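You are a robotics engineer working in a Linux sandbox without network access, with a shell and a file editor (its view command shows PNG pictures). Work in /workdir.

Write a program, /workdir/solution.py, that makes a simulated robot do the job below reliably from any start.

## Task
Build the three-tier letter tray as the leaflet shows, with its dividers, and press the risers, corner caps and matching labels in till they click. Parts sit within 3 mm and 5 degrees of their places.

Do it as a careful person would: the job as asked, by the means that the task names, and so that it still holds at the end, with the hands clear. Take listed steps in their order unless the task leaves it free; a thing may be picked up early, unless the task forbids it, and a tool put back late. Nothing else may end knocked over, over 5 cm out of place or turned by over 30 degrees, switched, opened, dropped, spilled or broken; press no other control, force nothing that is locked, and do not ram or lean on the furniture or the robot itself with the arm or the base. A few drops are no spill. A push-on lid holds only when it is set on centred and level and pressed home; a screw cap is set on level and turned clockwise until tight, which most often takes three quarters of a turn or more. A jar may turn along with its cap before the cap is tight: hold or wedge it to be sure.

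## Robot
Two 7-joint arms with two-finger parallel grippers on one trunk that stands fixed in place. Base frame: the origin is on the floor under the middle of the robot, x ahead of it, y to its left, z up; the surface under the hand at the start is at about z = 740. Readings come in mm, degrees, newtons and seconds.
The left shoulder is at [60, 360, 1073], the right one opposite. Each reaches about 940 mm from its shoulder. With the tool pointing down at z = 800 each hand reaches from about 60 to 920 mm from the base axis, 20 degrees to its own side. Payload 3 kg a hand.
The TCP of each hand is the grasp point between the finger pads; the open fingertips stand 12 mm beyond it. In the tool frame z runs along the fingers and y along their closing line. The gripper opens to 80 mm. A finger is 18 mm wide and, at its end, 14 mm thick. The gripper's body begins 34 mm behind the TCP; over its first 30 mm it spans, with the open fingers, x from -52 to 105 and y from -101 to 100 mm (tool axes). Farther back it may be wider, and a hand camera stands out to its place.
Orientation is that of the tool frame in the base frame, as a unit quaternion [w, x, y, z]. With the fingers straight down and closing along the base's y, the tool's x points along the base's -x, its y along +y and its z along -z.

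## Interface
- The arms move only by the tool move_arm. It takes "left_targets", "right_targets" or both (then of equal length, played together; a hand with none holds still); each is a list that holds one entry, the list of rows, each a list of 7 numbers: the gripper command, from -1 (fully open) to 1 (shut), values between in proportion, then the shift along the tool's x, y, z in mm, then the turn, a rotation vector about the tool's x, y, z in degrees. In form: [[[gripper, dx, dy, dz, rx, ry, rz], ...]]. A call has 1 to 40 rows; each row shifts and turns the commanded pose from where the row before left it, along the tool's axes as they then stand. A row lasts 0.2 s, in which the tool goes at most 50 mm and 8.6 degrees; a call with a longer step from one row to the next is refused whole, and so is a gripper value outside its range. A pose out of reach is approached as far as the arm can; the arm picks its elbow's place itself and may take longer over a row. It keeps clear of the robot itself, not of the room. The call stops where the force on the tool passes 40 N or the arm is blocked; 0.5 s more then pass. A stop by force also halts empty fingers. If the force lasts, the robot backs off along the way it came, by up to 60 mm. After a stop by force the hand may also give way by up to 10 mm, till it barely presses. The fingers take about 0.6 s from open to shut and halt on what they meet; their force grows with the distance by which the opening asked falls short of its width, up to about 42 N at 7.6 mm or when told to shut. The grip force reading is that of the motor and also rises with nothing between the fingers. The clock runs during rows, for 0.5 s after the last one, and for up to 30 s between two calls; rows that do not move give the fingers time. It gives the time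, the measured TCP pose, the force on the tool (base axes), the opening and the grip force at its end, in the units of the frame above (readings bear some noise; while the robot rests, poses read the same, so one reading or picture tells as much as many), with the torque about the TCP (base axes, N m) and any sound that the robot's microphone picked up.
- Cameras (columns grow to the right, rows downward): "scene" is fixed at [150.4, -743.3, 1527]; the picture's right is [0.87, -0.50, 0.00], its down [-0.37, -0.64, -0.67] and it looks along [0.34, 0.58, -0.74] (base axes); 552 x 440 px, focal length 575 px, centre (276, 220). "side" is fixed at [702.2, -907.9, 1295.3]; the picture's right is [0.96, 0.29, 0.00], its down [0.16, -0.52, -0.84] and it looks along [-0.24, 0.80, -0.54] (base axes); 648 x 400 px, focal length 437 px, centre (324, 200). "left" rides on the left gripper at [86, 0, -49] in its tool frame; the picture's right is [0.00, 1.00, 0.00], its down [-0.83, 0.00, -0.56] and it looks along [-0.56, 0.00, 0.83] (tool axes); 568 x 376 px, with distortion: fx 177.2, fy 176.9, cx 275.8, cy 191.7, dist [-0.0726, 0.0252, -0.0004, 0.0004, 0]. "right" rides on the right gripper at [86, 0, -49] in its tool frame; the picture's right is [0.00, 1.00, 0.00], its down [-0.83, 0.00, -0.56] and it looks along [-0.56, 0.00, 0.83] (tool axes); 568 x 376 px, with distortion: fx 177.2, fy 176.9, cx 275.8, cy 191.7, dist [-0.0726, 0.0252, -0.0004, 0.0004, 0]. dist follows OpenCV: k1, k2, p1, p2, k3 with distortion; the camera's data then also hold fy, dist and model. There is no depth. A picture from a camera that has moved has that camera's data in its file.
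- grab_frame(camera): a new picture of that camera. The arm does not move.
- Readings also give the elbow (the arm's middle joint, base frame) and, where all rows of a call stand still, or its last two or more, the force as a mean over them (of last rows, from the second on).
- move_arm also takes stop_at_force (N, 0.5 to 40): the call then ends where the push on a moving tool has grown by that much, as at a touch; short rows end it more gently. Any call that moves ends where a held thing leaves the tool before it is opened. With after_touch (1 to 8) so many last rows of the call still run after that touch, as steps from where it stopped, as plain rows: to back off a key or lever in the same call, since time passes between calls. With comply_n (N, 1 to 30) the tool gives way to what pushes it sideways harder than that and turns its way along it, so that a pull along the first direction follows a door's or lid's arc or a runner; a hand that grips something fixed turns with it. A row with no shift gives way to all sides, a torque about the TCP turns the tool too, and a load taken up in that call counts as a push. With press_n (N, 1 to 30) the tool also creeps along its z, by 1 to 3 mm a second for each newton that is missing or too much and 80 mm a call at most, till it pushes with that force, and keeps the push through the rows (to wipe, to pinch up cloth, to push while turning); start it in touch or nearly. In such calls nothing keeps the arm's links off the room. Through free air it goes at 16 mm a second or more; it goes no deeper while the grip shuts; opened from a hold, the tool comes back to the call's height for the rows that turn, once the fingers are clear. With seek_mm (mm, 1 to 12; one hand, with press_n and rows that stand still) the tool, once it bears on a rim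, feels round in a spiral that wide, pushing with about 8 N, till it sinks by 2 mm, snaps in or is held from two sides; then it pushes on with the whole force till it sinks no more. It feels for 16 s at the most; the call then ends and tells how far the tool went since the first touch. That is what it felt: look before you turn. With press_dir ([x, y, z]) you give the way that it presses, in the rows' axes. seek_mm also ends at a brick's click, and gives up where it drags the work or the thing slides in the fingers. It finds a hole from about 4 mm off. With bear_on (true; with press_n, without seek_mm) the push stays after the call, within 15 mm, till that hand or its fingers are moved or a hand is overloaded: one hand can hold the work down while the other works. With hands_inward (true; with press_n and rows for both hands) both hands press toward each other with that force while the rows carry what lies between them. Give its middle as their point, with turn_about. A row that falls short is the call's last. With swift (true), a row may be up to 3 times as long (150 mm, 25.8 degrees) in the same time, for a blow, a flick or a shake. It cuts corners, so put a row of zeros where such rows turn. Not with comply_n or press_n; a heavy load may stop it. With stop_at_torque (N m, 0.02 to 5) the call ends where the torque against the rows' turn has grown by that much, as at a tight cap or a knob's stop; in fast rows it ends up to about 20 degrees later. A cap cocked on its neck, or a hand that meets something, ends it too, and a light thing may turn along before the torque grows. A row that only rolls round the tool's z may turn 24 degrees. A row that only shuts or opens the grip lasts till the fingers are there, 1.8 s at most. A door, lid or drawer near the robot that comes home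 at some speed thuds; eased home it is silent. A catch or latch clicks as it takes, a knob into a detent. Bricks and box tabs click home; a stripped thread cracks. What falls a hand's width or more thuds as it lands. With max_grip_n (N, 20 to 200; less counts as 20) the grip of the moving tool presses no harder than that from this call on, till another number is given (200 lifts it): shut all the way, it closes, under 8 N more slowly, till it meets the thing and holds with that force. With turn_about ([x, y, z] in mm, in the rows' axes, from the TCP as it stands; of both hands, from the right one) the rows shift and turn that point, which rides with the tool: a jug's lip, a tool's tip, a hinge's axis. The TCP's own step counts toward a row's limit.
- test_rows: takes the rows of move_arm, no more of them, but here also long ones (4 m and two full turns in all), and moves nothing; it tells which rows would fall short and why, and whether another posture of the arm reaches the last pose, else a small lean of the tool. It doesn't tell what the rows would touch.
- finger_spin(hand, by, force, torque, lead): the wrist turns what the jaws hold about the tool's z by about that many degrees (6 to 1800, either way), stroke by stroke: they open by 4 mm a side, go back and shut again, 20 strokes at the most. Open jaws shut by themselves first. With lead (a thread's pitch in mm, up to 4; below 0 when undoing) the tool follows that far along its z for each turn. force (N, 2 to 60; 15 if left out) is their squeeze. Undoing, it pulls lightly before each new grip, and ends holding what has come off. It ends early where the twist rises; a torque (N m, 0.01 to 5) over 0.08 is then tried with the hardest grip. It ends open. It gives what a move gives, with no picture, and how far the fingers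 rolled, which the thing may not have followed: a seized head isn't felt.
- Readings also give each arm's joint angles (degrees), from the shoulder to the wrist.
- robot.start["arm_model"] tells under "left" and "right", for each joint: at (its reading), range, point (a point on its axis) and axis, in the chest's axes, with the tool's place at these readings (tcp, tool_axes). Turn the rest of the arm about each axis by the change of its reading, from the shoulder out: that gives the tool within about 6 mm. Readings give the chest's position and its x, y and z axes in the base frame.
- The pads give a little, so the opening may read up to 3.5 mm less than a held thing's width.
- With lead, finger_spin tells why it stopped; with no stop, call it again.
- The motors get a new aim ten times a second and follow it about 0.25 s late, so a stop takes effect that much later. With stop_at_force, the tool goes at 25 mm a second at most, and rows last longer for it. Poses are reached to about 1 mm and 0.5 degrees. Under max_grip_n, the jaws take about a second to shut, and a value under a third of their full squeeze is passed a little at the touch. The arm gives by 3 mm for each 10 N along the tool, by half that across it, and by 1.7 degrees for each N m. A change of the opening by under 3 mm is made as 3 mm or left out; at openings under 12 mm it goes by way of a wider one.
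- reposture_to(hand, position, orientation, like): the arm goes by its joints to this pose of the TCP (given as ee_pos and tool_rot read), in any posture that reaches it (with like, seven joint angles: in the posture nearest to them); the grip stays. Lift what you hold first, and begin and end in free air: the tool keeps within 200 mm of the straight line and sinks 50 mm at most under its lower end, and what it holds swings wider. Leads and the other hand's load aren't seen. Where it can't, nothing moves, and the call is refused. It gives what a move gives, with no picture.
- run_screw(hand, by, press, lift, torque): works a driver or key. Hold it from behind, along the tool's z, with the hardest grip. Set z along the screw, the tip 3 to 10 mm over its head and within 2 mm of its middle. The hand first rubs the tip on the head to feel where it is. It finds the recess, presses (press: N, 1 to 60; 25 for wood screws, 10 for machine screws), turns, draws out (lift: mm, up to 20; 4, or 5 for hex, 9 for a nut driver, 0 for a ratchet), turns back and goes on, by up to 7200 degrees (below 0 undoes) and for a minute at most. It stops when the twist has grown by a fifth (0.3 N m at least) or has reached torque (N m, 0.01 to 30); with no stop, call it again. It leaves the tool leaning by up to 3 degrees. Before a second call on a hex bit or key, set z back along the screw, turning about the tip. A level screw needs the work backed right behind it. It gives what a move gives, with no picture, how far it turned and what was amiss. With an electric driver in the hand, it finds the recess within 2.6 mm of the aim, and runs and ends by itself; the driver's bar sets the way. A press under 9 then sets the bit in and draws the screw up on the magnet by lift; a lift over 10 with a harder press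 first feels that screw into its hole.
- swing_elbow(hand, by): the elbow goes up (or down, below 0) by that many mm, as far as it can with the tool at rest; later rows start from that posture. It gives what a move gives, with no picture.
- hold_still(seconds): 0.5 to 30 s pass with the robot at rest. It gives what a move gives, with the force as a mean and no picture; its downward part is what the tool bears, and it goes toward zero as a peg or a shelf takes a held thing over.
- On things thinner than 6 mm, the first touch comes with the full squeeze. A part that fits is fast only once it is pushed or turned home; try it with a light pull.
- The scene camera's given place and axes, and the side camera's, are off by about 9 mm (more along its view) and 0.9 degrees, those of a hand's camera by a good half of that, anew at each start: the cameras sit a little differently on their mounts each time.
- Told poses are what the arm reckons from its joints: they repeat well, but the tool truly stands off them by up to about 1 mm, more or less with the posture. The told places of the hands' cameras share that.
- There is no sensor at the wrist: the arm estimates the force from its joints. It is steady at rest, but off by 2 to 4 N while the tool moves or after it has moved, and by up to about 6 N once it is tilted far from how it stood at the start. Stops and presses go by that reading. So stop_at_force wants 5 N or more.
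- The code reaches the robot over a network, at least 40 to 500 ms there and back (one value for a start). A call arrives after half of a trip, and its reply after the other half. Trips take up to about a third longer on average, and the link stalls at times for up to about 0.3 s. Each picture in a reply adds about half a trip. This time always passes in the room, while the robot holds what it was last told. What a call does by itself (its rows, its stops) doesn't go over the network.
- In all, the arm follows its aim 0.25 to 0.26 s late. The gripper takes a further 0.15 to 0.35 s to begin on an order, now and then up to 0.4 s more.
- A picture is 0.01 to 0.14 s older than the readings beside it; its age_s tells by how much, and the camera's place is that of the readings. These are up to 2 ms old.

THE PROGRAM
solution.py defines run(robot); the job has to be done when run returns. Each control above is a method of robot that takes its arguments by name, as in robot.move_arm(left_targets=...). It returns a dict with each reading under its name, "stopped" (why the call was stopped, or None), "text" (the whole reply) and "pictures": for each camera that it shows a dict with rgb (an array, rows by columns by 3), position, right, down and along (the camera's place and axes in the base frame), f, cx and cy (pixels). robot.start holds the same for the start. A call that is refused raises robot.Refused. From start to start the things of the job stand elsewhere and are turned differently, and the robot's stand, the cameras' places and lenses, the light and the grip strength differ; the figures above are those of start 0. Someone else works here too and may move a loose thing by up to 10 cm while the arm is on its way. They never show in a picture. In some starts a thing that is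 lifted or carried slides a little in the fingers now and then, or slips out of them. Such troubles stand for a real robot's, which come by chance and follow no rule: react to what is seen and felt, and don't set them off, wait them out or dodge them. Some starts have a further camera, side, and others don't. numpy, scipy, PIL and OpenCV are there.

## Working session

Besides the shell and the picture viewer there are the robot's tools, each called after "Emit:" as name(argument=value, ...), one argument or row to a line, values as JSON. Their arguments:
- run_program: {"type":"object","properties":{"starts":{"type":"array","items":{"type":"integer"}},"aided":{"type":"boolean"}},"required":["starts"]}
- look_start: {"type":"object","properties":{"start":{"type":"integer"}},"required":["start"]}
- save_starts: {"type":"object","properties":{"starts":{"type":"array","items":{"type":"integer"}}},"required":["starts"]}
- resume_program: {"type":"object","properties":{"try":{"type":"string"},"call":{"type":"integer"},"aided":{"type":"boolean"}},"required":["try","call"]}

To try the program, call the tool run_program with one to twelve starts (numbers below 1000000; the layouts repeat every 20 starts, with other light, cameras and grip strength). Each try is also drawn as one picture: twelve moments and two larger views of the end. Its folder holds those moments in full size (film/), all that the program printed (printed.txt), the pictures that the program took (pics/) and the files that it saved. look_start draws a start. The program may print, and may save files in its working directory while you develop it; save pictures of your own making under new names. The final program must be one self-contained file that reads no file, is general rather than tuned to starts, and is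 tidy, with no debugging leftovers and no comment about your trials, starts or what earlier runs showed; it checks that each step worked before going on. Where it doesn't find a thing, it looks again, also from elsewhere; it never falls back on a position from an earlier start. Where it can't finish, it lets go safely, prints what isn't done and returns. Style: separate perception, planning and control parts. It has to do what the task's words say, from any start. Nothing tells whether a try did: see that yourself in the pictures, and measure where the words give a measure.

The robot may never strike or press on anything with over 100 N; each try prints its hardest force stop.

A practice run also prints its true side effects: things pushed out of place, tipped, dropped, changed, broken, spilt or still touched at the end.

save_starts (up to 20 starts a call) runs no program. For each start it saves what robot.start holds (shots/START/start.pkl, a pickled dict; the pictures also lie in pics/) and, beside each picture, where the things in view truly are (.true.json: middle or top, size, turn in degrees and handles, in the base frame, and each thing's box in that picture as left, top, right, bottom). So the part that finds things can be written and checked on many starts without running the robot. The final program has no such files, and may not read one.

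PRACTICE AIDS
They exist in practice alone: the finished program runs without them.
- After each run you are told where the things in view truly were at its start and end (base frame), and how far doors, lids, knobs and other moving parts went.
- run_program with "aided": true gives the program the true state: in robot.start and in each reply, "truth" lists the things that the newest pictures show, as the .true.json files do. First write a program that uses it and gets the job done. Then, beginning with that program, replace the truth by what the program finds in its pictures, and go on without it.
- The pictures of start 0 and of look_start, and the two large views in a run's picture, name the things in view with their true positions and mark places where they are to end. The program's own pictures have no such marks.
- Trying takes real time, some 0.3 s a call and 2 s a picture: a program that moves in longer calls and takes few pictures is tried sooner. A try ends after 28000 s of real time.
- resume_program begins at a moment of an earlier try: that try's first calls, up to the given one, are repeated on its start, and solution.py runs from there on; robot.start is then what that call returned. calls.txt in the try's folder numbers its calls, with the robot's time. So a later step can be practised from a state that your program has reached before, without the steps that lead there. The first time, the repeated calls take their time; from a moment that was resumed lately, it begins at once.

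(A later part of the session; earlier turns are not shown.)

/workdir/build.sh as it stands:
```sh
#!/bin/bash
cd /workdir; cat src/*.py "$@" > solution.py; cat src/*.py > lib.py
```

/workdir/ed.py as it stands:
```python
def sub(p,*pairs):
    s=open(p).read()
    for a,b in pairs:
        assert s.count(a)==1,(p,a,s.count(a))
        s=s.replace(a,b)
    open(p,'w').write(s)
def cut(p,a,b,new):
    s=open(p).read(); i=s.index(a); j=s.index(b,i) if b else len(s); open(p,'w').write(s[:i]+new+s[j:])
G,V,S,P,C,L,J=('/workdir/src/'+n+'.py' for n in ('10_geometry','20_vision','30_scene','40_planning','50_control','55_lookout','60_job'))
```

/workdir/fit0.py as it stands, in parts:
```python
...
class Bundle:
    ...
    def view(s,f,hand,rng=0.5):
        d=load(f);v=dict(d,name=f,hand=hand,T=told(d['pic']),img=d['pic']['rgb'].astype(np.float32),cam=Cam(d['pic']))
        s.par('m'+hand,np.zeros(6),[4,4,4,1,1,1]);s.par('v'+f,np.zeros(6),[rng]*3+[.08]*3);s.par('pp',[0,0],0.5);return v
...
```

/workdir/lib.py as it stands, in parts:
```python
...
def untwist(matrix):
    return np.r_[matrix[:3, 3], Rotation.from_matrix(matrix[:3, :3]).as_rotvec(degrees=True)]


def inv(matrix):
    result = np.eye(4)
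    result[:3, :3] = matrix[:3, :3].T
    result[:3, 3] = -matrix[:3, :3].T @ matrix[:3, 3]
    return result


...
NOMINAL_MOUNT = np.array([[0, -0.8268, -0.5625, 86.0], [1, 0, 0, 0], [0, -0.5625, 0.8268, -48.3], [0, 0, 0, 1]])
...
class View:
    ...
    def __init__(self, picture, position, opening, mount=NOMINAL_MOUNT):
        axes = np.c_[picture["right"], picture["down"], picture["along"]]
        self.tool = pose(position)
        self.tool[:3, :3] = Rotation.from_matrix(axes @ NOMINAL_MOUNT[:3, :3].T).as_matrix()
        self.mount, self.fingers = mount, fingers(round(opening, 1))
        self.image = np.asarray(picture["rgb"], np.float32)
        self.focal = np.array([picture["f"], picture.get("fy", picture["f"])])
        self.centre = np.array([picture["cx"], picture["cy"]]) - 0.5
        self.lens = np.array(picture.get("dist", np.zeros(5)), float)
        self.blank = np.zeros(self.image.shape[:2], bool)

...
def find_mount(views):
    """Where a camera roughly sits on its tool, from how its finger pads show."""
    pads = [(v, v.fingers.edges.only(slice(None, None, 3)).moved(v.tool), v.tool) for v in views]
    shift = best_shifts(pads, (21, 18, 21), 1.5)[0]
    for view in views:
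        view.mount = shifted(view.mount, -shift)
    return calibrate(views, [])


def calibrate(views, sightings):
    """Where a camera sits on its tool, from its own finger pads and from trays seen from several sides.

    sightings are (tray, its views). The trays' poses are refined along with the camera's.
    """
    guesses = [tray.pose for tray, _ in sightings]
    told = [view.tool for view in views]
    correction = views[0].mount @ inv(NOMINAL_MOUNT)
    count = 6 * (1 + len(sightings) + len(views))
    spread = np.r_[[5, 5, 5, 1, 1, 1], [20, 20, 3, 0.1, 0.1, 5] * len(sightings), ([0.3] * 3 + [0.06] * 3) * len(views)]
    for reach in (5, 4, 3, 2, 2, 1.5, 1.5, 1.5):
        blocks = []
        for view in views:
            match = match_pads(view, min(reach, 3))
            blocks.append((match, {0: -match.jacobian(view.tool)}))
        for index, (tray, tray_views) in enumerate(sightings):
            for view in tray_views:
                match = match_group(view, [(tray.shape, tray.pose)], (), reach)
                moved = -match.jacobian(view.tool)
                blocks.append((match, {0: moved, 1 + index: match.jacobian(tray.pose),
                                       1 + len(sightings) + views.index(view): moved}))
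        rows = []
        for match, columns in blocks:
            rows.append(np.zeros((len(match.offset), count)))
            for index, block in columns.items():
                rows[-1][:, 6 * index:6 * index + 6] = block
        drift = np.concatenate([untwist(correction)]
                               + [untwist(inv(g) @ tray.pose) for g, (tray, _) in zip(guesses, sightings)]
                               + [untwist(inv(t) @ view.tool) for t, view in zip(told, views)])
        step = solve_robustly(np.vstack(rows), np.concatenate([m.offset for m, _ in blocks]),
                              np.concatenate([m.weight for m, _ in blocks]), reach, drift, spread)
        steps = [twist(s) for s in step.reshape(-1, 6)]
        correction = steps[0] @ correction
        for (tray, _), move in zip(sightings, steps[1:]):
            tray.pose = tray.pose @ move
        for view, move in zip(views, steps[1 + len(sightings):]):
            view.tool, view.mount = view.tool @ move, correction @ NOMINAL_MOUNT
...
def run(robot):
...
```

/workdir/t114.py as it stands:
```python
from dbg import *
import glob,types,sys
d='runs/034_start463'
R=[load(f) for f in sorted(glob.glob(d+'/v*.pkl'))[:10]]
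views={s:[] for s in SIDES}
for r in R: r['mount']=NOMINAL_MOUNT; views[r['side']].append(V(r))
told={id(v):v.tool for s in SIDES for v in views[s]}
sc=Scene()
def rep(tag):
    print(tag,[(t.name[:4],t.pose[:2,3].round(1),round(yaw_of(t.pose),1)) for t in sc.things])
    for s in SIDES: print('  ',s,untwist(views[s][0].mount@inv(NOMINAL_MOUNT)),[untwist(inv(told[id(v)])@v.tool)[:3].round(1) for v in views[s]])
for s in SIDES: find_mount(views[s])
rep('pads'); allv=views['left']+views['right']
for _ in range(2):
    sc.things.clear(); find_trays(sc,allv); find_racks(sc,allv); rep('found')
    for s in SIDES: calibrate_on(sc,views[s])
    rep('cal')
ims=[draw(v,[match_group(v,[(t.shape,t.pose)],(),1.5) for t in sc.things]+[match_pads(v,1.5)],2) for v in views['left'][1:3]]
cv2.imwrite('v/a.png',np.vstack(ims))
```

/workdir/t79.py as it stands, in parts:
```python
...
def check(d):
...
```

```bash
cd /workdir && cp -r src src_v9 && cat > e1.py <<'EOF'
from ed import *
sub(V,("""        self.tool[:3, :3] = Rotation.from_matrix(axes @ NOMINAL_MOUNT[:3, :3].T).as_matrix()
""","""        self.tool[:3, :3] = Rotation.from_matrix(axes @ NOMINAL_MOUNT[:3, :3].T).as_matrix()
        self.told = self.tool
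"""),
("""    told = [view.tool for view in views]
    correction""","""    for view in views:
        view.tool = view.told
    correction"""),
("""    spread = np.r_[[5, 5, 5, 1, 1, 1], [20, 20, 3, 0.1, 0.1, 5] * len(sightings), ([0.3] * 3 + [0.06] * 3) * len(views)]
    for reach in (5, 4, 3, 2, 2, 1.5, 1.5, 1.5):
        blocks = []
""","""    for reach in (8, 6, 5, 4, 3, 2, 2, 1.5, 1.5, 1.5):
        tool_play = np.repeat([0.3, 0.06], 3) * (1 if reach < 3 else 0.1)
        spread = np.r_[[5, 5, 5, 1, 1, 1], [20, 20, 3, 0.1, 0.1, 5] * len(sightings), np.tile(tool_play, len(views))]
        blocks = []
"""),
("""[untwist(inv(t) @ view.tool) for t, view in zip(told, views)])""","""[untwist(inv(view.told) @ view.tool) for view in views])"""))
EOF
python3 e1.py && ./build.sh dev/hook.py && python3 t114.py | grep -v "^found"; grep -n "def V" -A8 dbg.py
```

```text
pads []
   left [ 3.29  1.56  5.86  0.01  1.14 -0.12] [array([0., 0., 0.]), array([0., 0., 0.]), array([0., 0., 0.]), array([0., 0., 0.]), array([0., 0., 0.])]
   right [ 2.15  2.82 12.28 -0.04  2.72  0.59] [array([0., 0., 0.]), array([0., 0., 0.]), array([0., 0., 0.]), array([0., 0., 0.]), array([0., 0., 0.])]
   left [ 3.29  1.56  5.86  0.01  1.14 -0.12] [array([0., 0., 0.]), array([0., 0., 0.]), array([0., 0., 0.]), array([0., 0., 0.]), array([0., 0., 0.])]
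   right [ 2.15  2.82 12.28 -0.04  2.72  0.59] [array([0., 0., 0.]), array([0., 0., 0.]), array([0., 0., 0.]), array([0., 0., 0.]), array([0., 0., 0.])]
cal [('crea', array([ 469.8, -475.2]), np.float64(112.9)), ('oran', array([651.2, 391. ]), np.float64(-71.6)), ('rack', array([ 503.4, -199.1]), np.float64(-0.1)), ('rack', array([510.1, 144.2]), np.float64(-0.5))]
   left [ 3.2   1.58  5.98  0.02  0.18 -0.08] [array([-0. ,  0.3, -0.2]), array([-0. , -0.6,  0.2]), array([ 0., -0.,  0.]), array([-0.1,  0. ,  0.2]), array([ 0.1,  0.3, -0.3])]
   right [ 1.7   2.78 12.67 -0.09  0.02  0.42] [array([ 0. , -0.4,  0.1]), array([-0.2,  0. , -0.1]), array([-0.4,  0.2, -0.2]), array([-0.2, -0.3,  0.1]), array([ 0.1,  0.2, -0.1])]
   left [ 3.2   1.58  5.98  0.02  0.18 -0.08] [array([-0. ,  0.3, -0.2]), array([-0. , -0.6,  0.2]), array([ 0., -0.,  0.]), array([-0.1,  0. ,  0.2]), array([ 0.1,  0.3, -0.3])]
   right [ 1.7   2.78 12.67 -0.09  0.02  0.42] [array([ 0. , -0.4,  0.1]), array([-0.2,  0. , -0.1]), array([-0.4,  0.2, -0.2]), array([-0.2, -0.3,  0.1]), array([ 0.1,  0.2, -0.1])]
cal [('crea', array([ 469.8, -475.2]), np.float64(112.9)), ('teal', array([530.8, -24.7]), np.float64(-93.1)), ('oran', array([651.2, 391.1]), np.float64(-71.5)), ('rack', array([ 503.4, -199.2]), np.float64(-0.2)), ('rack', array([510.3, 144.2]), np.float64(-0.5))]
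   left [ 3.2   1.57  5.98 -0.    0.17 -0.11] [array([ 0. ,  0.3, -0.2]), array([-0.1, -0.7,  0.3]), array([ 0.1, -0.1, -0. ]), array([-0.1,  0.1,  0.2]), array([ 0. ,  0.2, -0.2])]
   right [ 1.7   2.78 12.67 -0.09  0.02  0.44] [array([ 0.1, -0.4,  0.1]), array([-0.2,  0.1, -0. ]), array([-0.4,  0.3, -0.2]), array([-0.2, -0.4,  0.1]), array([ 0.1,  0.2, -0.1])]
15:def V(r):
16-    if 'tool' in r: return View(r['pic'],r['tool'][:3,3],r['open'],r['mount'])
17-    v=View(r['pic'],(0,0,0),r['open'],r['mount']); o=np.array(r['offset']); al=NOMINAL_MOUNT[:3,2]*(-o[2]/0.8268)
18-    v.tool[:3,3]=np.array(r['pic']['position'])-(o-al*(-1,1,-1))-v.tool[:3,:3]@(NOMINAL_MOUNT[:3,3]+al); return v
19-def crop_at(v,p,r=30,sc=4,matches=()):
20-    px=v.project(np.array(p,float)).astype(int); x0,y0=np.clip(px-r,0,(568-2*r,376-2*r))
21-    return draw(v,matches,sc,(x0,y0,x0+2*r,y0+2*r))
22-def scene_of(L):
23-    sc=Scene()
```

```bash
cd /workdir && OMP_NUM_THREADS=1 timeout 570 python3 t79.py $(ls -d runs/03[3-6]_* | sed 's#runs/##; s#_start#/#') | awk '{print $1,$2,$4,$6,$7,$8,$9,$10,$11}' | column -c 200
```

```text
bash: column: command not found
```

```bash
cd /workdir && OMP_NUM_THREADS=1 timeout 570 python3 t79.py $(ls -d runs/03[3-6]_* | sed 's#runs/##; s#_start#/#') > t79.out 2>&1; grep -v "missing \[\] bad \[\]" t79.out; awk '{print $4}' t79.out | sort -n | tail -5 | xargs
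```

```text
(no output)
```

```bash
cd /workdir; cat t79.out | head; ls -d runs/03[3-6]_* | wc -l; ps aux | grep t79 | head
```

```text
48
agent    16096  0.0  0.0   4320  2684 ?        S    07:38   0:00 grep t79
```

```bash
cd /workdir && export OMP_NUM_THREADS=1 && time python3 t79.py 034/463 036/486
```

```text
034_start463 28s err 2.0 missing [] bad []
036_start486 28s err 1.2 missing [] bad []
2 surveys 0 bad
real	0m28.622s
user	0m55.438s
sys	0m0.290s
```

```bash
cd /workdir && export OMP_NUM_THREADS=1 && cat > prof.py <<'EOF'
import cProfile,pstats,t79
cProfile.run("t79.check('runs/036_start486')",'p.out')
pstats.Stats('p.out').sort_stats('cumtime').print_stats(22)
EOF
python3 prof.py | tail -26 | cut -c1-130; uptime
```

```text
   ncalls  tottime  percall  cumtime  percall filename:lineno(function)
        1    0.000    0.000   27.047   27.047 {built-in method builtins.exec}
        1    0.001    0.001   27.047   27.047 <string>:1(<module>)
        1    0.000    0.000   27.045   27.045 /workdir/t79.py:19(check)
        1    0.000    0.000   27.044   27.044 /workdir/t79.py:13(survey)
        1    0.000    0.000   26.063   26.063 /workdir/lib.py:2068(take_stock)
     3944    0.022    0.000   15.307    0.004 /workdir/lib.py:642(match_group)
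      255    0.041    0.000   14.507    0.057 /workdir/lib.py:658(__init__)
       53    0.003    0.000   12.179    0.230 /workdir/lib.py:759(locate)
        4    0.003    0.001   12.089    3.022 /workdir/lib.py:914(search_table)
     4805    0.643    0.000   10.435    0.002 /workdir/lib.py:511(sees)
     4098    0.047    0.000    9.336    0.002 /workdir/lib.py:634(visible_edges)
    17751    2.785    0.000    8.630    0.000 /workdir/lib.py:212(hides)
   241666    7.435    0.000    7.435    0.000 {method 'reduce' of 'numpy.ufunc' objects}
13604/11783    0.004    0.000    7.243    0.001 {built-in method builtins.max}
      210    0.002    0.000    7.236    0.034 /workdir/lib.py:766(<genexpr>)
     4244    0.325    0.000    6.502    0.002 /workdir/lib.py:573(__init__)
        2    0.000    0.000    6.351    3.176 /workdir/lib.py:928(find_trays)
        2    0.000    0.000    5.744    2.872 /workdir/lib.py:936(find_racks)
     4244    0.858    0.000    4.321    0.001 /workdir/lib.py:588(_search)
       59    0.249    0.004    3.771    0.064 /workdir/lib.py:672(sweep)
        1    0.000    0.000    3.544    3.544 /workdir/lib.py:1235(find_caps)
        1    0.065    0.065    3.540    3.540 /workdir/lib.py:1015(brown_spots)


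 07:39:42 up 14:51,  0 users,  load average: 1.73, 2.09, 2.07
```

```bash
cd /workdir && export OMP_NUM_THREADS=1 && (nohup python3 t79.py $(ls -d runs/03[4-6]_* | sed 's#runs/##; s#_start#/#') > t79.out 2>&1 &) ; sleep 560; cat t79.out | grep -v "missing \[\] bad \[\]"
```

```text
36 surveys 0 bad
```

```bash
cd /workdir && awk '{print $4}' t79.out | sort -n | tail -8 | xargs; ./build.sh dev/hook.py
```

```text
1.4 1.5 1.5 1.5 1.6 1.6 1.8 2.0
```

Emit:
run_program(
  starts=[493,494,495,496,497,498,499,500,501,502,503,504],
  aided=true,
)

```text
start 493: the program ran to its end; ended at 1141 s after 662 calls; force stops 0; side effects: none; picture: runs/037_start493/film.png
truly, at the start (base frame, mm): teal letter tray middle [488.0, 15.0, 756.0], turned -93.0 degrees; orange letter tray middle [447.0, 453.0, 755.0], turned 104.0 degrees; cream letter tray middle [470.0, -449.0, 755.0], turned -140.0 degrees; tray divider middle [534.0, 226.0, 765.0], turned 0.0 degrees; tray divider middle [528.0, -187.0, 765.0], turned 0.0 degrees; aluminium riser middle [331.0, 171.0, 777.0], turned -90.0 degrees; aluminium riser middle [325.0, -133.0, 777.0], turned -90.0 degrees; aluminium riser middle [381.0, 171.0, 777.0], turned -90.0 degrees; aluminium riser middle [375.0, -133.0, 777.0], turned -90.0 degrees; teal label tab middle [328.0, 225.0, 760.0], turned 0.0 degrees; aluminium riser middle [431.0, 171.0, 777.0], turned -90.0 degrees; aluminium riser middle [425.0, -133.0, 777.0], turned -90.0 degrees; aluminium riser middle [481.0, 172.0, 777.0], turned -90.0 degrees; aluminium riser middle [475.0, -133.0, 777.0], turned -90.0 degrees; orange label tab middle [322.0, -187.0, 760.0], turned 0.0 degrees; corner cap middle [526.0, 260.0, 749.0],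 turned 175.0 degrees
truly, at the end (base frame, mm): teal letter tray middle [486.0, 14.0, 756.0], turned -93.0 degrees; orange letter tray middle [487.0, 14.0, 829.0], turned -93.0 degrees; cream letter tray middle [487.0, 15.0, 901.0], turned -93.0 degrees; tray divider middle [463.0, 15.0, 909.0], turned -93.0 degrees; tray divider middle [532.0, 12.0, 909.0], turned 87.0 degrees; aluminium riser middle [594.0, 96.0, 795.0], turned 27.0 degrees; aluminium riser middle [595.0, 97.0, 867.0], turned -48.0 degrees; aluminium riser middle [585.0, -79.0, 795.0], turned -125.0 degrees; aluminium riser middle [389.0, -69.0, 795.0], turned 132.0 degrees; teal label tab middle [376.0, 20.0, 762.0], turned -93.0 degrees; aluminium riser middle [398.0, 107.0, 795.0], turned 56.0 degrees; aluminium riser middle [399.0, 107.0, 867.0], turned -92.0 degrees; aluminium riser middle [585.0, -79.0, 867.0], turned -33.0 degrees; aluminium riser middle [390.0, -69.0, 867.0], turned 177.0 degrees; orange label tab middle [377.0, 20.0, 834.0], turned 87.0 degrees; corner cap middle [595.0, 97.0, 918.0], turned 96.0 degrees

start 494: the program ran to its end; ended at 1310 s after 663 calls; force stops 0; side effects: none; picture: runs/037_start494/film.png
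truly, at the start (base frame, mm): teal letter tray middle [455.0, -25.0, 756.0], turned -97.0 degrees; orange letter tray middle [471.0, 381.0, 755.0], turned 153.0 degrees; cream letter tray middle [463.0, -430.0, 755.0], turned 79.0 degrees; tray divider middle [528.0, 177.0, 765.0], turned 0.0 degrees; tray divider middle [528.0, -237.0, 765.0], turned 0.0 degrees; aluminium riser middle [325.0, 123.0, 777.0], turned -90.0 degrees; aluminium riser middle [325.0, -183.0, 777.0], turned -90.0 degrees; aluminium riser middle [375.0, 123.0, 777.0], turned -90.0 degrees; aluminium riser middle [375.0, -183.0, 777.0], turned -90.0 degrees; teal label tab middle [322.0, 177.0, 760.0], turned 0.0 degrees; aluminium riser middle [425.0, 123.0, 777.0], turned -90.0 degrees; aluminium riser middle [425.0, -183.0, 777.0], turned -90.0 degrees; aluminium riser middle [475.0, 123.0, 777.0], turned -90.0 degrees; aluminium riser middle [475.0, -183.0, 777.0], turned -90.0 degrees; orange label tab middle [322.0, -237.0, 760.0], turned 0.0 degrees; corner cap middle [525.0, 123.0, 756.0], turned -90.0 degrees
truly, at the end (base frame, mm): teal letter tray middle [454.0, -24.0, 756.0], turned -98.0 degrees; orange letter tray middle [455.0, -23.0, 829.0], turned -97.0 degrees; cream letter tray middle [454.0, -23.0, 901.0], turned -97.0 degrees; tray divider middle [430.0, -20.0, 909.0], turned -97.0 degrees; tray divider middle [500.0, -29.0, 909.0], turned 83.0 degrees; aluminium riser middle [568.0, 50.0, 795.0], turned 22.0 degrees; aluminium riser middle [351.0, -98.0, 795.0], turned 172.0 degrees; aluminium riser middle [545.0, -124.0, 795.0], turned -69.0 degrees; aluminium riser middle [546.0, -124.0, 867.0], turned -113.0 degrees; teal label tab middle [345.0, -9.0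, 762.0], turned -97.0 degrees; aluminium riser middle [374.0, 76.0, 795.0], turned -113.0 degrees; aluminium riser middle [374.0, 76.0, 867.0], turned -142.0 degrees; aluminium riser middle [568.0, 51.0, 867.0], turned -37.0 degrees; aluminium riser middle [351.0, -99.0, 867.0], turned 173.0 degrees; orange label tab middle [345.0, -9.0, 834.0], turned 83.0 degrees; corner cap middle [374.0, 76.0, 918.0], turned -173.0 degrees

start 495: the program ran to its end; ended at 1308 s after 702 calls; force stops 0; side effects: none; picture: runs/037_start495/film.png
truly, at the start (base frame, mm): teal letter tray middle [490.0, 20.0, 756.0], turned -90.0 degrees; orange letter tray middle [399.0, 455.0, 755.0], turned 50.0 degrees; cream letter tray middle [441.0, -380.0, 755.0], turned -86.0 degrees; tray divider middle [528.0, 227.0, 765.0], turned 0.0 degrees; tray divider middle [529.0, -169.0, 765.0], turned 1.0 degrees; aluminium riser middle [325.0, 173.0, 777.0], turned -90.0 degrees; aluminium riser middle [326.0, -118.0, 777.0], turned -89.0 degrees; aluminium riser middle [375.0, 173.0, 777.0], turned -90.0 degrees; aluminium riser middle [376.0, -118.0, 777.0], turned -89.0 degrees; teal label tab middle [322.0, 227.0, 760.0], turned 0.0 degrees; aluminium riser middle [425.0, 173.0, 777.0], turned -90.0 degrees; aluminium riser middle [426.0, -117.0, 777.0], turned -89.0 degrees; aluminium riser middle [475.0, 173.0, 777.0], turned -90.0 degrees; aluminium riser middle [476.0, -116.0, 777.0], turned -89.0 degrees; orange label tab middle [323.0, -172.0, 760.0], turned 1.0 degrees; corner cap middle [522.0, 145.0, 749.0], turned -136.0 degrees
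truly, at the end (base frame, mm): teal letter tray middle [488.0, 20.0, 756.0], turned -91.0 degrees; orange letter tray middle [487.0, 20.0, 829.0], turned -91.0 degrees; cream letter tray middle [487.0, 19.0, 901.0], turned -91.0 degrees; tray divider middle [462.0, 19.0, 909.0], turned -91.0 degrees; tray divider middle [532.0, 19.0, 909.0], turned 89.0 degrees; aluminium riser middle [592.0, 107.0, 795.0], turned -106.0 degrees; aluminium riser middle [592.0, 106.0, 867.0], turned 59.0 degrees; aluminium riser middle [590.0, -70.0, 867.0], turned -105.0 degrees; aluminium riser middle [394.0, -67.0, 795.0], turned -76.0 degrees; teal label tab middle [377.0, 22.0, 762.0], turned -91.0 degrees; aluminium riser middle [396.0, 109.0, 867.0], turned -165.0 degrees; aluminium riser middle [396.0, 109.0, 795.0], turned -61.0 degrees; aluminium riser middle [394.0, -67.0, 867.0], turned -46.0 degrees; aluminium riser middle [590.0, -69.0, 795.0], turned -92.0 degrees; orange label tab middle [377.0, 21.0, 834.0], turned 89.0 degrees; corner cap middle [591.0, 106.0, 918.0], turned 162.0 degrees

start 496: the program ran to its end; ended at 1356 s after 675 calls; force stops 0; side effects: none; picture: runs/037_start496/film.png
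truly, at the start (base frame, mm): teal letter tray middle [479.0, 19.0, 756.0], turned -85.0 degrees; orange letter tray middle [500.0, 464.0, 755.0], turned 116.0 degrees; cream letter tray middle [441.0, -418.0, 755.0], turned 17.0 degrees; tray divider middle [525.0, 217.0, 765.0], turned -1.0 degrees; tray divider middle [538.0, -180.0, 765.0], turned -1.0 degrees; aluminium riser middle [321.0, 167.0, 777.0], turned -91.0 degrees; aluminium riser middle [336.0, -121.0, 777.0], turned -91.0 degrees; aluminium riser middle [371.0, 166.0, 777.0], turned -91.0 degrees; aluminium riser middle [386.0, -122.0, 777.0], turned -91.0 degrees; teal label tab middle [319.0, 221.0, 760.0], turned -1.0 degrees; aluminium riser middle [421.0, 165.0, 777.0], turned -91.0 degrees; aluminium riser middle [436.0, -123.0, 777.0], turned -91.0 degrees; aluminium riser middle [471.0, 164.0, 777.0], turned -91.0 degrees; aluminium riser middle [486.0, -125.0, 777.0], turned -91.0 degrees; orange label tab middle [332.0, -175.0, 760.0], turned -1.0 degrees; corner cap middle [521.0, 163.0, 756.0], turned -91.0 degrees
truly, at the end (base frame, mm): teal letter tray middle [475.0, 17.0, 756.0], turned -84.0 degrees; orange letter tray middle [475.0, 17.0, 829.0], turned -84.0 degrees; cream letter tray middle [476.0, 17.0, 901.0], turned -84.0 degrees; tray divider middle [451.0, 14.0, 909.0], turned -84.0 degrees; tray divider middle [521.0, 22.0, 909.0], turned 96.0 degrees; aluminium riser middle [569.0, 115.0, 795.0], turned 35.0 degrees; aluminium riser middle [569.0, 114.0, 867.0], turned 6.0 degrees; aluminium riser middle [587.0, -61.0, 867.0], turned 140.0 degrees; aluminium riser middle [586.0, -61.0, 795.0], turned -69.0 degrees; teal label tab middle [365.0, 6.0, 762.0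], turned -84.0 degrees; aluminium riser middle [374.0, 95.0, 867.0], turned -175.0 degrees; aluminium riser middle [374.0, 95.0, 795.0], turned 171.0 degrees; aluminium riser middle [392.0, -80.0, 867.0], turned 171.0 degrees; aluminium riser middle [391.0, -80.0, 795.0], turned 109.0 degrees; orange label tab middle [365.0, 6.0, 834.0], turned 96.0 degrees; corner cap middle [375.0, 95.0, 918.0], turned -99.0 degrees

start 497: the program ran to its end; ended at 1203 s after 688 calls; force stops 0; side effects: none; picture: runs/037_start497/film.png
truly, at the start (base frame, mm): teal letter tray middle [480.0, 22.0, 756.0], turned 101.0 degrees; orange letter tray middle [458.0, 447.0, 755.0], turned 152.0 degrees; cream letter tray middle [478.0, -451.0, 755.0], turned 97.0 degrees; tray divider middle [528.0, 227.0, 765.0], turned 0.0 degrees; tray divider middle [528.0, -187.0, 765.0], turned 0.0 degrees; aluminium riser middle [325.0, 173.0, 777.0], turned -90.0 degrees; aluminium riser middle [325.0, -133.0, 777.0], turned -90.0 degrees; aluminium riser middle [375.0, 173.0, 777.0], turned -90.0 degrees; aluminium riser middle [375.0, -133.0, 777.0], turned -90.0 degrees; teal label tab middle [322.0, 227.0, 760.0], turned 0.0 degrees; aluminium riser middle [425.0, 173.0, 777.0], turned -90.0 degrees; aluminium riser middle [425.0, -133.0, 777.0], turned -90.0 degrees; aluminium riser middle [475.0, 173.0, 777.0], turned -90.0 degrees; aluminium riser middle [475.0, -133.0, 777.0], turned -90.0 degrees; orange label tab middle [322.0, -187.0, 760.0], turned 0.0 degrees; corner cap middle [525.0, 173.0, 756.0], turned -90.0 degrees
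truly, at the end (base frame, mm): teal letter tray middle [320.0, -38.0, 756.0], turned 72.0 degrees; orange letter tray middle [319.0, -38.0, 829.0], turned 72.0 degrees; cream letter tray middle [319.0, -38.0, 901.0], turned 72.0 degrees; tray divider middle [451.0, 408.0, 759.0], turned 0.0 degrees; tray divider middle [521.0, -224.0, 765.0], turned 2.0 degrees; aluminium riser middle [194.0, -89.0, 795.0], turned -140.0 degrees; aluminium riser middle [194.0, -89.0, 867.0], turned 28.0 degrees; aluminium riser middle [380.0, -151.0, 867.0], turned 117.0 degrees; aluminium riser middle [250.0, 78.0, 795.0], turned -95.0 degrees; teal label tab middle [425.0, -73.0, 762.0], turned -108.0 degrees; aluminium riser middle [435.0, 16.0, 867.0], turned -49.0 degrees; aluminium riser middle [380.0, -151.0, 795.0], turned 101.0 degrees; aluminium riser middle [436.0, 16.0, 795.0], turned -169.0 degrees; aluminium riser middle [249.0, 78.0, 867.0], turned -153.0 degrees; orange label tab middle [424.0, -73.0, 834.0], turned 72.0 degrees; corner cap middle [379.0, -151.0, 918.0], turned -49.0 degrees
Not finished, because the cream tray is not to be found. Left to fit: divider, divider

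start 498: the program ran to its end; ended at 1306 s after 711 calls; force stops 0; side effects: none; picture: runs/037_start498/film.png
truly, at the start (base frame, mm): teal letter tray middle [473.0, 17.0, 756.0], turned -94.0 degrees; orange letter tray middle [399.0, 400.0, 755.0], turned -175.0 degrees; cream letter tray middle [427.0, -412.0, 755.0], turned -19.0 degrees; tray divider middle [528.0, 227.0, 765.0], turned 0.0 degrees; tray divider middle [528.0, -187.0, 765.0], turned 0.0 degrees; aluminium riser middle [325.0, 173.0, 777.0], turned -90.0 degrees; aluminium riser middle [325.0, -133.0, 777.0], turned -90.0 degrees; aluminium riser middle [375.0, 173.0, 777.0], turned -90.0 degrees; aluminium riser middle [375.0, -133.0, 777.0], turned -90.0 degrees; teal label tab middle [322.0, 227.0, 760.0], turned 0.0 degrees; aluminium riser middle [425.0, 173.0, 777.0], turned -90.0 degrees; aluminium riser middle [425.0, -133.0, 777.0], turned -90.0 degrees; aluminium riser middle [475.0, 173.0, 777.0], turned -90.0 degrees; aluminium riser middle [475.0, -133.0, 777.0], turned -90.0 degrees; orange label tab middle [322.0, -187.0, 760.0], turned 0.0 degrees; corner cap middle [525.0, 173.0, 756.0], turned -90.0 degrees
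truly, at the end (base frame, mm): teal letter tray middle [472.0, 19.0, 756.0], turned -96.0 degrees; orange letter tray middle [472.0, 19.0, 829.0], turned -96.0 degrees; cream letter tray middle [472.0, 20.0, 901.0], turned -96.0 degrees; tray divider middle [448.0, 22.0, 909.0], turned -96.0 degrees; tray divider middle [518.0, 15.0, 909.0], turned 84.0 degrees; aluminium riser middle [583.0, 96.0, 795.0], turned 25.0 degrees; aluminium riser middle [371.0, -60.0, 795.0], turned 175.0 degrees; aluminium riser middle [566.0, -79.0, 795.0], turned -126.0 degrees; aluminium riser middle [566.0, -78.0, 867.0], turned 25.0 degrees; teal label tab middle [362.0, 30.0, 762.0], turned -95.0 degrees; aluminium riser middle [388.0, 115.0, 795.0], turned -66.0 degrees; aluminium riser middle [388.0, 116.0, 867.0], turned -94.0 degrees; aluminium riser middle [584.0, 97.0, 867.0], turned -7.0 degrees; aluminium riser middle [371.0, -59.0, 867.0], turned 174.0 degrees; orange label tab middle [362.0, 30.0, 834.0], turned 85.0 degrees; corner cap middle [389.0, 116.0, 918.0], turned -20.0 degrees

start 499: the program ran to its end; ended at 1196 s after 672 calls; force stops 0; side effects: none; picture: runs/037_start499/film.png
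truly, at the start (base frame, mm): teal letter tray middle [525.0, 53.0, 756.0], turned 87.0 degrees; orange letter tray middle [524.0, 485.0, 755.0], turned 38.0 degrees; cream letter tray middle [462.0, -315.0, 755.0], turned 106.0 degrees; tray divider middle [528.0, 277.0, 765.0], turned 0.0 degrees; tray divider middle [528.0, -137.0, 765.0], turned 0.0 degrees; aluminium riser middle [325.0, 223.0, 777.0], turned -90.0 degrees; aluminium riser middle [325.0, -83.0, 777.0], turned -90.0 degrees; aluminium riser middle [375.0, 223.0, 777.0], turned -90.0 degrees; aluminium riser middle [375.0, -83.0, 777.0], turned -90.0 degrees; teal label tab middle [322.0, 277.0, 760.0], turned 0.0 degrees; aluminium riser middle [425.0, 223.0, 777.0], turned -90.0 degrees; aluminium riser middle [425.0, -83.0, 777.0], turned -90.0 degrees; aluminium riser middle [475.0, 223.0, 777.0], turned -90.0 degrees; aluminium riser middle [475.0, -83.0, 777.0], turned -90.0 degrees; orange label tab middle [322.0, -137.0, 760.0], turned 0.0 degrees; corner cap middle [493.0, 192.0, 749.0], turned -86.0 degrees
truly, at the end (base frame, mm): teal letter tray middle [524.0, 55.0, 756.0], turned 85.0 degrees; orange letter tray middle [524.0, 55.0, 829.0], turned 85.0 degrees; cream letter tray middle [524.0, 55.0, 901.0], turned 85.0 degrees; tray divider middle [549.0, 52.0, 909.0], turned -95.0 degrees; tray divider middle [479.0, 59.0, 909.0], turned 85.0 degrees; aluminium riser middle [413.0, -23.0, 795.0], turned 9.0 degrees; aluminium riser middle [413.0, -23.0, 867.0], turned 115.0 degrees; aluminium riser middle [430.0, 152.0, 867.0], turned 131.0 degrees; aluminium riser middle [608.0, -42.0, 867.0], turned -80.0 degrees; teal label tab middle [633.0, 44.0, 762.0], turned 85.0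 degrees; aluminium riser middle [625.0, 134.0, 867.0], turned 160.0 degrees; aluminium riser middle [429.0, 152.0, 795.0], turned 160.0 degrees; aluminium riser middle [624.0, 134.0, 795.0], turned -141.0 degrees; aluminium riser middle [608.0, -42.0, 795.0], turned 174.0 degrees; orange label tab middle [634.0, 44.0, 834.0], turned 85.0 degrees; corner cap middle [413.0, -23.0, 918.0], turned -107.0 degrees

start 500: the program ran to its end; ended at 1915 s after 957 calls; force stops 0; side effects: none; picture: runs/037_start500/film.png
truly, at the start (base frame, mm): teal letter tray middle [540.0, -30.0, 756.0], turned -90.0 degrees; orange letter tray middle [617.0, 400.0, 755.0], turned 33.0 degrees; cream letter tray middle [451.0, -414.0, 755.0], turned -173.0 degrees; tray divider middle [578.0, 177.0, 765.0], turned 0.0 degrees; tray divider middle [578.0, -237.0, 765.0], turned 0.0 degrees; aluminium riser middle [375.0, 123.0, 777.0], turned -90.0 degrees; aluminium riser middle [375.0, -183.0, 777.0], turned -90.0 degrees; aluminium riser middle [425.0, 123.0, 777.0], turned -90.0 degrees; aluminium riser middle [425.0, -183.0, 777.0], turned -90.0 degrees; teal label tab middle [372.0, 177.0, 760.0], turned 0.0 degrees; aluminium riser middle [475.0, 123.0, 777.0], turned -90.0 degrees; aluminium riser middle [475.0, -183.0, 777.0], turned -90.0 degrees; aluminium riser middle [525.0, 123.0, 777.0], turned -90.0 degrees; aluminium riser middle [525.0, -183.0, 777.0], turned -90.0 degrees; orange label tab middle [372.0, -237.0, 760.0], turned 0.0 degrees; corner cap middle [575.0, 123.0, 756.0], turned -90.0 degrees
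truly, at the end (base frame, mm): teal letter tray middle [544.0, -25.0, 756.0], turned -94.0 degrees; orange letter tray middle [543.0, -25.0, 829.0], turned -94.0 degrees; cream letter tray middle [543.0, -26.0, 901.0], turned -94.0 degrees; tray divider middle [588.0, -29.0, 909.0], turned -94.0 degrees; tray divider middle [518.0, -23.0, 909.0], turned 86.0 degrees; aluminium riser middle [653.0, 56.0, 795.0], turned -109.0 degrees; aluminium riser middle [653.0, 55.0, 867.0], turned 55.0 degrees; aluminium riser middle [457.0, 70.0, 795.0], turned -124.0 degrees; aluminium riser middle [640.0, -120.0, 867.0], turned -94.0 degrees; teal label tab middle [434.0, -17.0, 762.0], turned -94.0 degrees; aluminium riser middle [457.0, 69.0, 867.0], turned -65.0 degrees; aluminium riser middle [445.0, -106.0, 795.0], turned -110.0 degrees; aluminium riser middle [444.0, -106.0, 867.0], turned -49.0 degrees; aluminium riser middle [640.0, -120.0, 795.0], turned -94.0 degrees; orange label tab middle [433.0, -17.0, 834.0], turned 86.0 degrees; corner cap middle [457.0, 69.0, 918.0], turned -155.0 degrees

start 501: the program ran to its end; ended at 1528 s after 684 calls; force stops 1, the hardest at 40 N; side effects: none; picture: runs/037_start501/film.png
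truly, at the start (base frame, mm): teal letter tray middle [490.0, 20.0, 756.0], turned -90.0 degrees; orange letter tray middle [467.0, 446.0, 755.0], turned -110.0 degrees; cream letter tray middle [506.0, -344.0, 755.0], turned -84.0 degrees; tray divider middle [528.0, 227.0, 765.0], turned 0.0 degrees; tray divider middle [528.0, -187.0, 765.0], turned 0.0 degrees; aluminium riser middle [325.0, 173.0, 777.0], turned -90.0 degrees; aluminium riser middle [325.0, -133.0, 777.0], turned -90.0 degrees; aluminium riser middle [375.0, 173.0, 777.0], turned -90.0 degrees; aluminium riser middle [375.0, -133.0, 777.0], turned -90.0 degrees; teal label tab middle [322.0, 227.0, 760.0], turned 0.0 degrees; aluminium riser middle [425.0, 173.0, 777.0], turned -90.0 degrees; aluminium riser middle [425.0, -133.0, 777.0], turned -90.0 degrees; aluminium riser middle [475.0, 173.0, 777.0], turned -90.0 degrees; aluminium riser middle [475.0, -133.0, 777.0], turned -90.0 degrees; orange label tab middle [322.0, -187.0, 760.0], turned 0.0 degrees; corner cap middle [445.0, 277.0, 749.0], turned 25.0 degrees
truly, at the end (base frame, mm): teal letter tray middle [489.0, 22.0, 756.0], turned -91.0 degrees; orange letter tray middle [490.0, 22.0, 829.0], turned -91.0 degrees; cream letter tray middle [490.0, 22.0, 901.0], turned -91.0 degrees; tray divider middle [465.0, 23.0, 909.0], turned -91.0 degrees; tray divider middle [535.0, 21.0, 909.0], turned 89.0 degrees; aluminium riser middle [595.0, 108.0, 795.0], turned -106.0 degrees; aluminium riser middle [595.0, 107.0, 867.0], turned 44.0 degrees; aluminium riser middle [399.0, 112.0, 795.0], turned -47.0 degrees; aluminium riser middle [591.0, -69.0, 867.0], turned -92.0 degrees; teal label tab middle [379.0, 25.0, 762.0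], turned -91.0 degrees; aluminium riser middle [399.0, 112.0, 867.0], turned -138.0 degrees; aluminium riser middle [394.0, -64.0, 795.0], turned -63.0 degrees; aluminium riser middle [395.0, -64.0, 867.0], turned -46.0 degrees; aluminium riser middle [590.0, -68.0, 795.0], turned 43.0 degrees; orange label tab middle [380.0, 24.0, 834.0], turned 89.0 degrees; corner cap middle [399.0, 112.0, 918.0], turned 9.0 degrees

start 502: the program ran to its end; ended at 1248 s after 680 calls; force stops 0; side effects: none; picture: runs/037_start502/film.png
truly, at the start (base frame, mm): teal letter tray middle [490.0, 70.0, 756.0], turned -90.0 degrees; orange letter tray middle [507.0, 461.0, 755.0], turned -162.0 degrees; cream letter tray middle [503.0, -370.0, 755.0], turned 7.0 degrees; tray divider middle [534.0, 269.0, 765.0], turned -4.0 degrees; tray divider middle [528.0, -137.0, 765.0], turned 0.0 degrees; aluminium riser middle [327.0, 229.0, 777.0], turned -94.0 degrees; aluminium riser middle [325.0, -83.0, 777.0], turned -90.0 degrees; aluminium riser middle [377.0, 225.0, 777.0], turned -94.0 degrees; aluminium riser middle [375.0, -83.0, 777.0], turned -90.0 degrees; teal label tab middle [328.0, 283.0, 760.0], turned -4.0 degrees; aluminium riser middle [427.0, 222.0, 777.0], turned -94.0 degrees; aluminium riser middle [425.0, -83.0, 777.0], turned -90.0 degrees; aluminium riser middle [477.0, 218.0, 777.0], turned -94.0 degrees; aluminium riser middle [475.0, -83.0, 777.0], turned -90.0 degrees; orange label tab middle [322.0, -137.0, 760.0], turned 0.0 degrees; corner cap middle [527.0, 215.0, 756.0], turned -94.0 degrees
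truly, at the end (base frame, mm): teal letter tray middle [488.0, 69.0, 756.0], turned -91.0 degrees; orange letter tray middle [488.0, 70.0, 829.0], turned -90.0 degrees; cream letter tray middle [488.0, 70.0, 901.0], turned -90.0 degrees; tray divider middle [464.0, 71.0, 909.0], turned -90.0 degrees; tray divider middle [533.0, 69.0, 909.0], turned 90.0 degrees; aluminium riser middle [592.0, 157.0, 795.0], turned -105.0 degrees; aluminium riser middle [394.0, -18.0, 795.0], turned -180.0 degrees; aluminium riser middle [592.0, 157.0, 867.0], turned -75.0 degrees; aluminium riser middle [591.0, -19.0, 867.0], turned 44.0 degrees; teal label tab middle [378.0, 70.0, 762.0], turned -90.0 degrees; aluminium riser middle [396.0, 158.0, 795.0], turned 180.0 degrees; aluminium riser middle [396.0, 159.0, 867.0], turned -89.0 degrees; aluminium riser middle [590.0, -19.0, 795.0], turned 135.0 degrees; aluminium riser middle [395.0, -17.0, 867.0], turned 179.0 degrees; orange label tab middle [378.0, 71.0, 834.0], turned 89.0 degrees; corner cap middle [396.0, 159.0, 918.0], turned -121.0 degrees

start 503: the program ran to its end; ended at 1100 s after 643 calls; force stops 0; side effects: none; picture: runs/037_start503/film.png
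truly, at the start (base frame, mm): teal letter tray middle [527.0, -24.0, 756.0], turned -93.0 degrees; orange letter tray middle [647.0, 389.0, 755.0], turned -72.0 degrees; cream letter tray middle [476.0, -473.0, 755.0], turned 113.0 degrees; tray divider middle [589.0, 171.0, 765.0], turned 0.0 degrees; tray divider middle [582.0, -226.0, 765.0], turned 0.0 degrees; aluminium riser middle [386.0, 119.0, 777.0], turned -90.0 degrees; aluminium riser middle [380.0, -172.0, 777.0], turned -90.0 degrees; aluminium riser middle [436.0, 118.0, 777.0], turned -90.0 degrees; aluminium riser middle [430.0, -172.0, 777.0], turned -90.0 degrees; teal label tab middle [383.0, 173.0, 760.0], turned 0.0 degrees; aluminium riser middle [486.0, 118.0, 777.0], turned -90.0 degrees; aluminium riser middle [480.0, -172.0, 777.0], turned -90.0 degrees; aluminium riser middle [536.0, 117.0, 777.0], turned -90.0 degrees; aluminium riser middle [530.0, -172.0, 777.0], turned -90.0 degrees; orange label tab middle [376.0, -226.0, 760.0], turned 0.0 degrees; corner cap middle [552.0, 211.0, 749.0], turned 59.0 degrees
truly, at the end (base frame, mm): teal letter tray middle [523.0, -18.0, 756.0], turned -97.0 degrees; orange letter tray middle [523.0, -18.0, 829.0], turned -97.0 degrees; cream letter tray middle [523.0, -18.0, 901.0], turned -97.0 degrees; tray divider middle [498.0, -15.0, 909.0], turned -97.0 degrees; tray divider middle [568.0, -23.0, 909.0], turned 83.0 degrees; aluminium riser middle [636.0, 57.0, 795.0], turned -110.0 degrees; aluminium riser middle [636.0, 58.0, 867.0], turned 53.0 degrees; aluminium riser middle [615.0, -117.0, 795.0], turned 158.0 degrees; aluminium riser middle [615.0, -117.0, 867.0], turned -112.0 degrees; teal label tab middle [413.0, -5.0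, 762.0], turned -97.0 degrees; aluminium riser middle [441.0, 81.0, 795.0], turned -67.0 degrees; aluminium riser middle [441.0, 80.0, 867.0], turned -96.0 degrees; aluminium riser middle [420.0, -94.0, 795.0], turned -111.0 degrees; aluminium riser middle [421.0, -94.0, 867.0], turned -82.0 degrees; orange label tab middle [414.0, -5.0, 834.0], turned 83.0 degrees; corner cap middle [636.0, 58.0, 918.0], turned 127.0 degrees

start 504: the program ran to its end; ended at 1772 s after 847 calls; force stops 0; side effects: none; picture: runs/037_start504/film.png
truly, at the start (base frame, mm): teal letter tray middle [490.0, 70.0, 756.0], turned -90.0 degrees; orange letter tray middle [493.0, 456.0, 755.0], turned -92.0 degrees; cream letter tray middle [458.0, -336.0, 755.0], turned -7.0 degrees; tray divider middle [534.0, 260.0, 765.0], turned 1.0 degrees; tray divider middle [528.0, -137.0, 765.0], turned 0.0 degrees; aluminium riser middle [332.0, 202.0, 777.0], turned -89.0 degrees; aluminium riser middle [325.0, -83.0, 777.0], turned -90.0 degrees; aluminium riser middle [382.0, 203.0, 777.0], turned -89.0 degrees; aluminium riser middle [375.0, -83.0, 777.0], turned -90.0 degrees; teal label tab middle [328.0, 256.0, 760.0], turned 1.0 degrees; aluminium riser middle [432.0, 204.0, 777.0], turned -89.0 degrees; aluminium riser middle [425.0, -83.0, 777.0], turned -90.0 degrees; aluminium riser middle [482.0, 205.0, 777.0], turned -89.0 degrees; aluminium riser middle [475.0, -83.0, 777.0], turned -90.0 degrees; orange label tab middle [322.0, -137.0, 760.0], turned 0.0 degrees; corner cap middle [524.0, 325.0, 749.0], turned -96.0 degrees
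truly, at the end (base frame, mm): teal letter tray middle [494.0, 84.0, 756.0], turned -84.0 degrees; orange letter tray middle [494.0, 85.0, 829.0], turned -84.0 degrees; cream letter tray middle [494.0, 85.0, 901.0], turned -84.0 degrees; tray divider middle [534.0, 262.0, 765.0], turned 1.0 degrees; tray divider middle [528.0, -137.0, 765.0], turned 0.0 degrees; aluminium riser middle [587.0, 182.0, 795.0], turned -99.0 degrees; aluminium riser middle [587.0, 183.0, 867.0], turned 112.0 degrees; aluminium riser middle [606.0, 7.0, 795.0], turned -84.0 degrees; aluminium riser middle [606.0, 8.0, 867.0], turned 51.0 degrees; teal label tab middle [384.0, 72.0, 762.0], turned -84.0 degrees; aluminium riser middle [393.0, 162.0, 795.0], turned -55.0 degrees; aluminium riser middle [392.0, 162.0, 867.0], turned -83.0 degrees; aluminium riser middle [411.0, -13.0, 795.0], turned -99.0 degrees; aluminium riser middle [411.0, -13.0, 867.0], turned -174.0 degrees; orange label tab middle [384.0, 73.0, 834.0], turned 96.0 degrees; corner cap middle [559.0, 23.0, 900.0], turned -162.0 degrees
Not finished, because the cap could not be fitted. Left to fit: cap, cap, cream label, cap, cap, divider, divider
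```

```bash
cd /workdir && cat lg.py | head -30; python3 lg.py -q runs/037_start497 | tail -40 | cut -c1-220; echo; python3 lg.py -q runs/037_start504 | tail -40 | cut -c1-220
```

```text
import sys,re
# compact log: one line per pick; -q leaves out plain successes
quiet='-q' in sys.argv
def out(line):
    if line and not (quiet and '!!' not in line and 'HAND' not in line and 'SETD' not in line and line.count(" t")<(5 if "divider" in line else 3)): print(line[:420])
for d in sys.argv[1:]:
    if d=='-q': continue
    print('==',d); line=''; last=None; n=0
    for l in open(d+'/log.txt'):
        c,r=re.match(r'\[(\d+)\] (.*)',l.rstrip()).groups() if l.startswith('[') else ('',l)
        r=r.strip()
        if r.startswith('PICK'):
            m=re.match(r'PICK (.*?) \[.*?\] (\w)\w+ hd (\S+) lean (\S+) w (\S+) cost (\S+) (\w*) ?cpu',r); out(line); last=None
            line=f'[{c}] {m[1]} {m[2]} l{m[4]} w{float(m[5]):.0f} {m[7][:4]}'
        elif r.startswith('touch'):
            z=re.findall(r'\[(.*?)\]',r); line+=' t%.1f'%float(z[1].split()[2])
        elif r.startswith('press'):
            m=re.match(r'press \((\d+),\) (\w+) \[(.*?)\]',r); line+=' p%s%.1f'%('*' if m[2]=='True' else ':',float(m[3].split()[2]))
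        elif r.startswith('TROUBLE'):
            t=re.sub(r'the (\w+ label|riser|cap|divider) |no (\w+ label|riser|cap|divider) ',lambda m:'' if m[1] else 'no ',r[8:]).replace('could be taken from where it was','plan').replace(' ','_')
            if t!=last and 'purpose' not in t and 'SKIP' not in t: line+=f' !![{c}]'+re.sub('_+','_',t)
            last=t
        elif r.startswith('fallen'): m=re.search(r'(\d\.\d+) \[(.*?)\]',r); line+=' F%s@%s'%(m[1],','.join(str(round(float(x))) for x in m[2].split()))
        elif r.startswith('SETDOWN'): line+=' SETDOWN'
        elif r.startswith('DONE'): line+=' OK'
    out(line)
== runs/037_start497
[286] orange label r l0 w4  t7.3 p:3.8 t9.6 p:9.6 t7.0 p:6.8 t6.3 p*0.2 OK
[584] divider l l0 w2  !![671]LOST_the_cream_tray_is_not_to_be_found SETDOWN t837.5 F0.84@451,409,759

== runs/037_start504
[380] cap l l14 w17  t5.6 p:2.2 p:2.2 p:1.0 p:1.0 !![405]goes_down_without_a_click SETDOWN t760.1
[422] cap l l0 w6 HAND !![451]the_part_slipped_out_of_the_fingers
[569] cap l l0 w17  !![577]the_fingers_missed_the_cap
[599] cap l l0 w17  !![610]the_fingers_missed_the_cap
[632] cap l l12 w17  !![640]the_fingers_missed_the_cap
[662] cap l l12 w17  !![670]the_fingers_missed_the_cap
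[692] cap r l0 w17  !![700]the_fingers_missed_the_cap
[722] cap r l0 w17  !![730]the_fingers_missed_the_cap
[752] cap l l0 w17  !![760]the_fingers_missed_the_cap
[782] cap l l0 w17  !![784]is_not_where_it_was
[806] cap l l12 w17  !![814]the_fingers_missed_the_cap
[836] cap l l12 w17  !![845]the_fingers_missed_the_cap !![845]LOST_could_not_be_fitted
```

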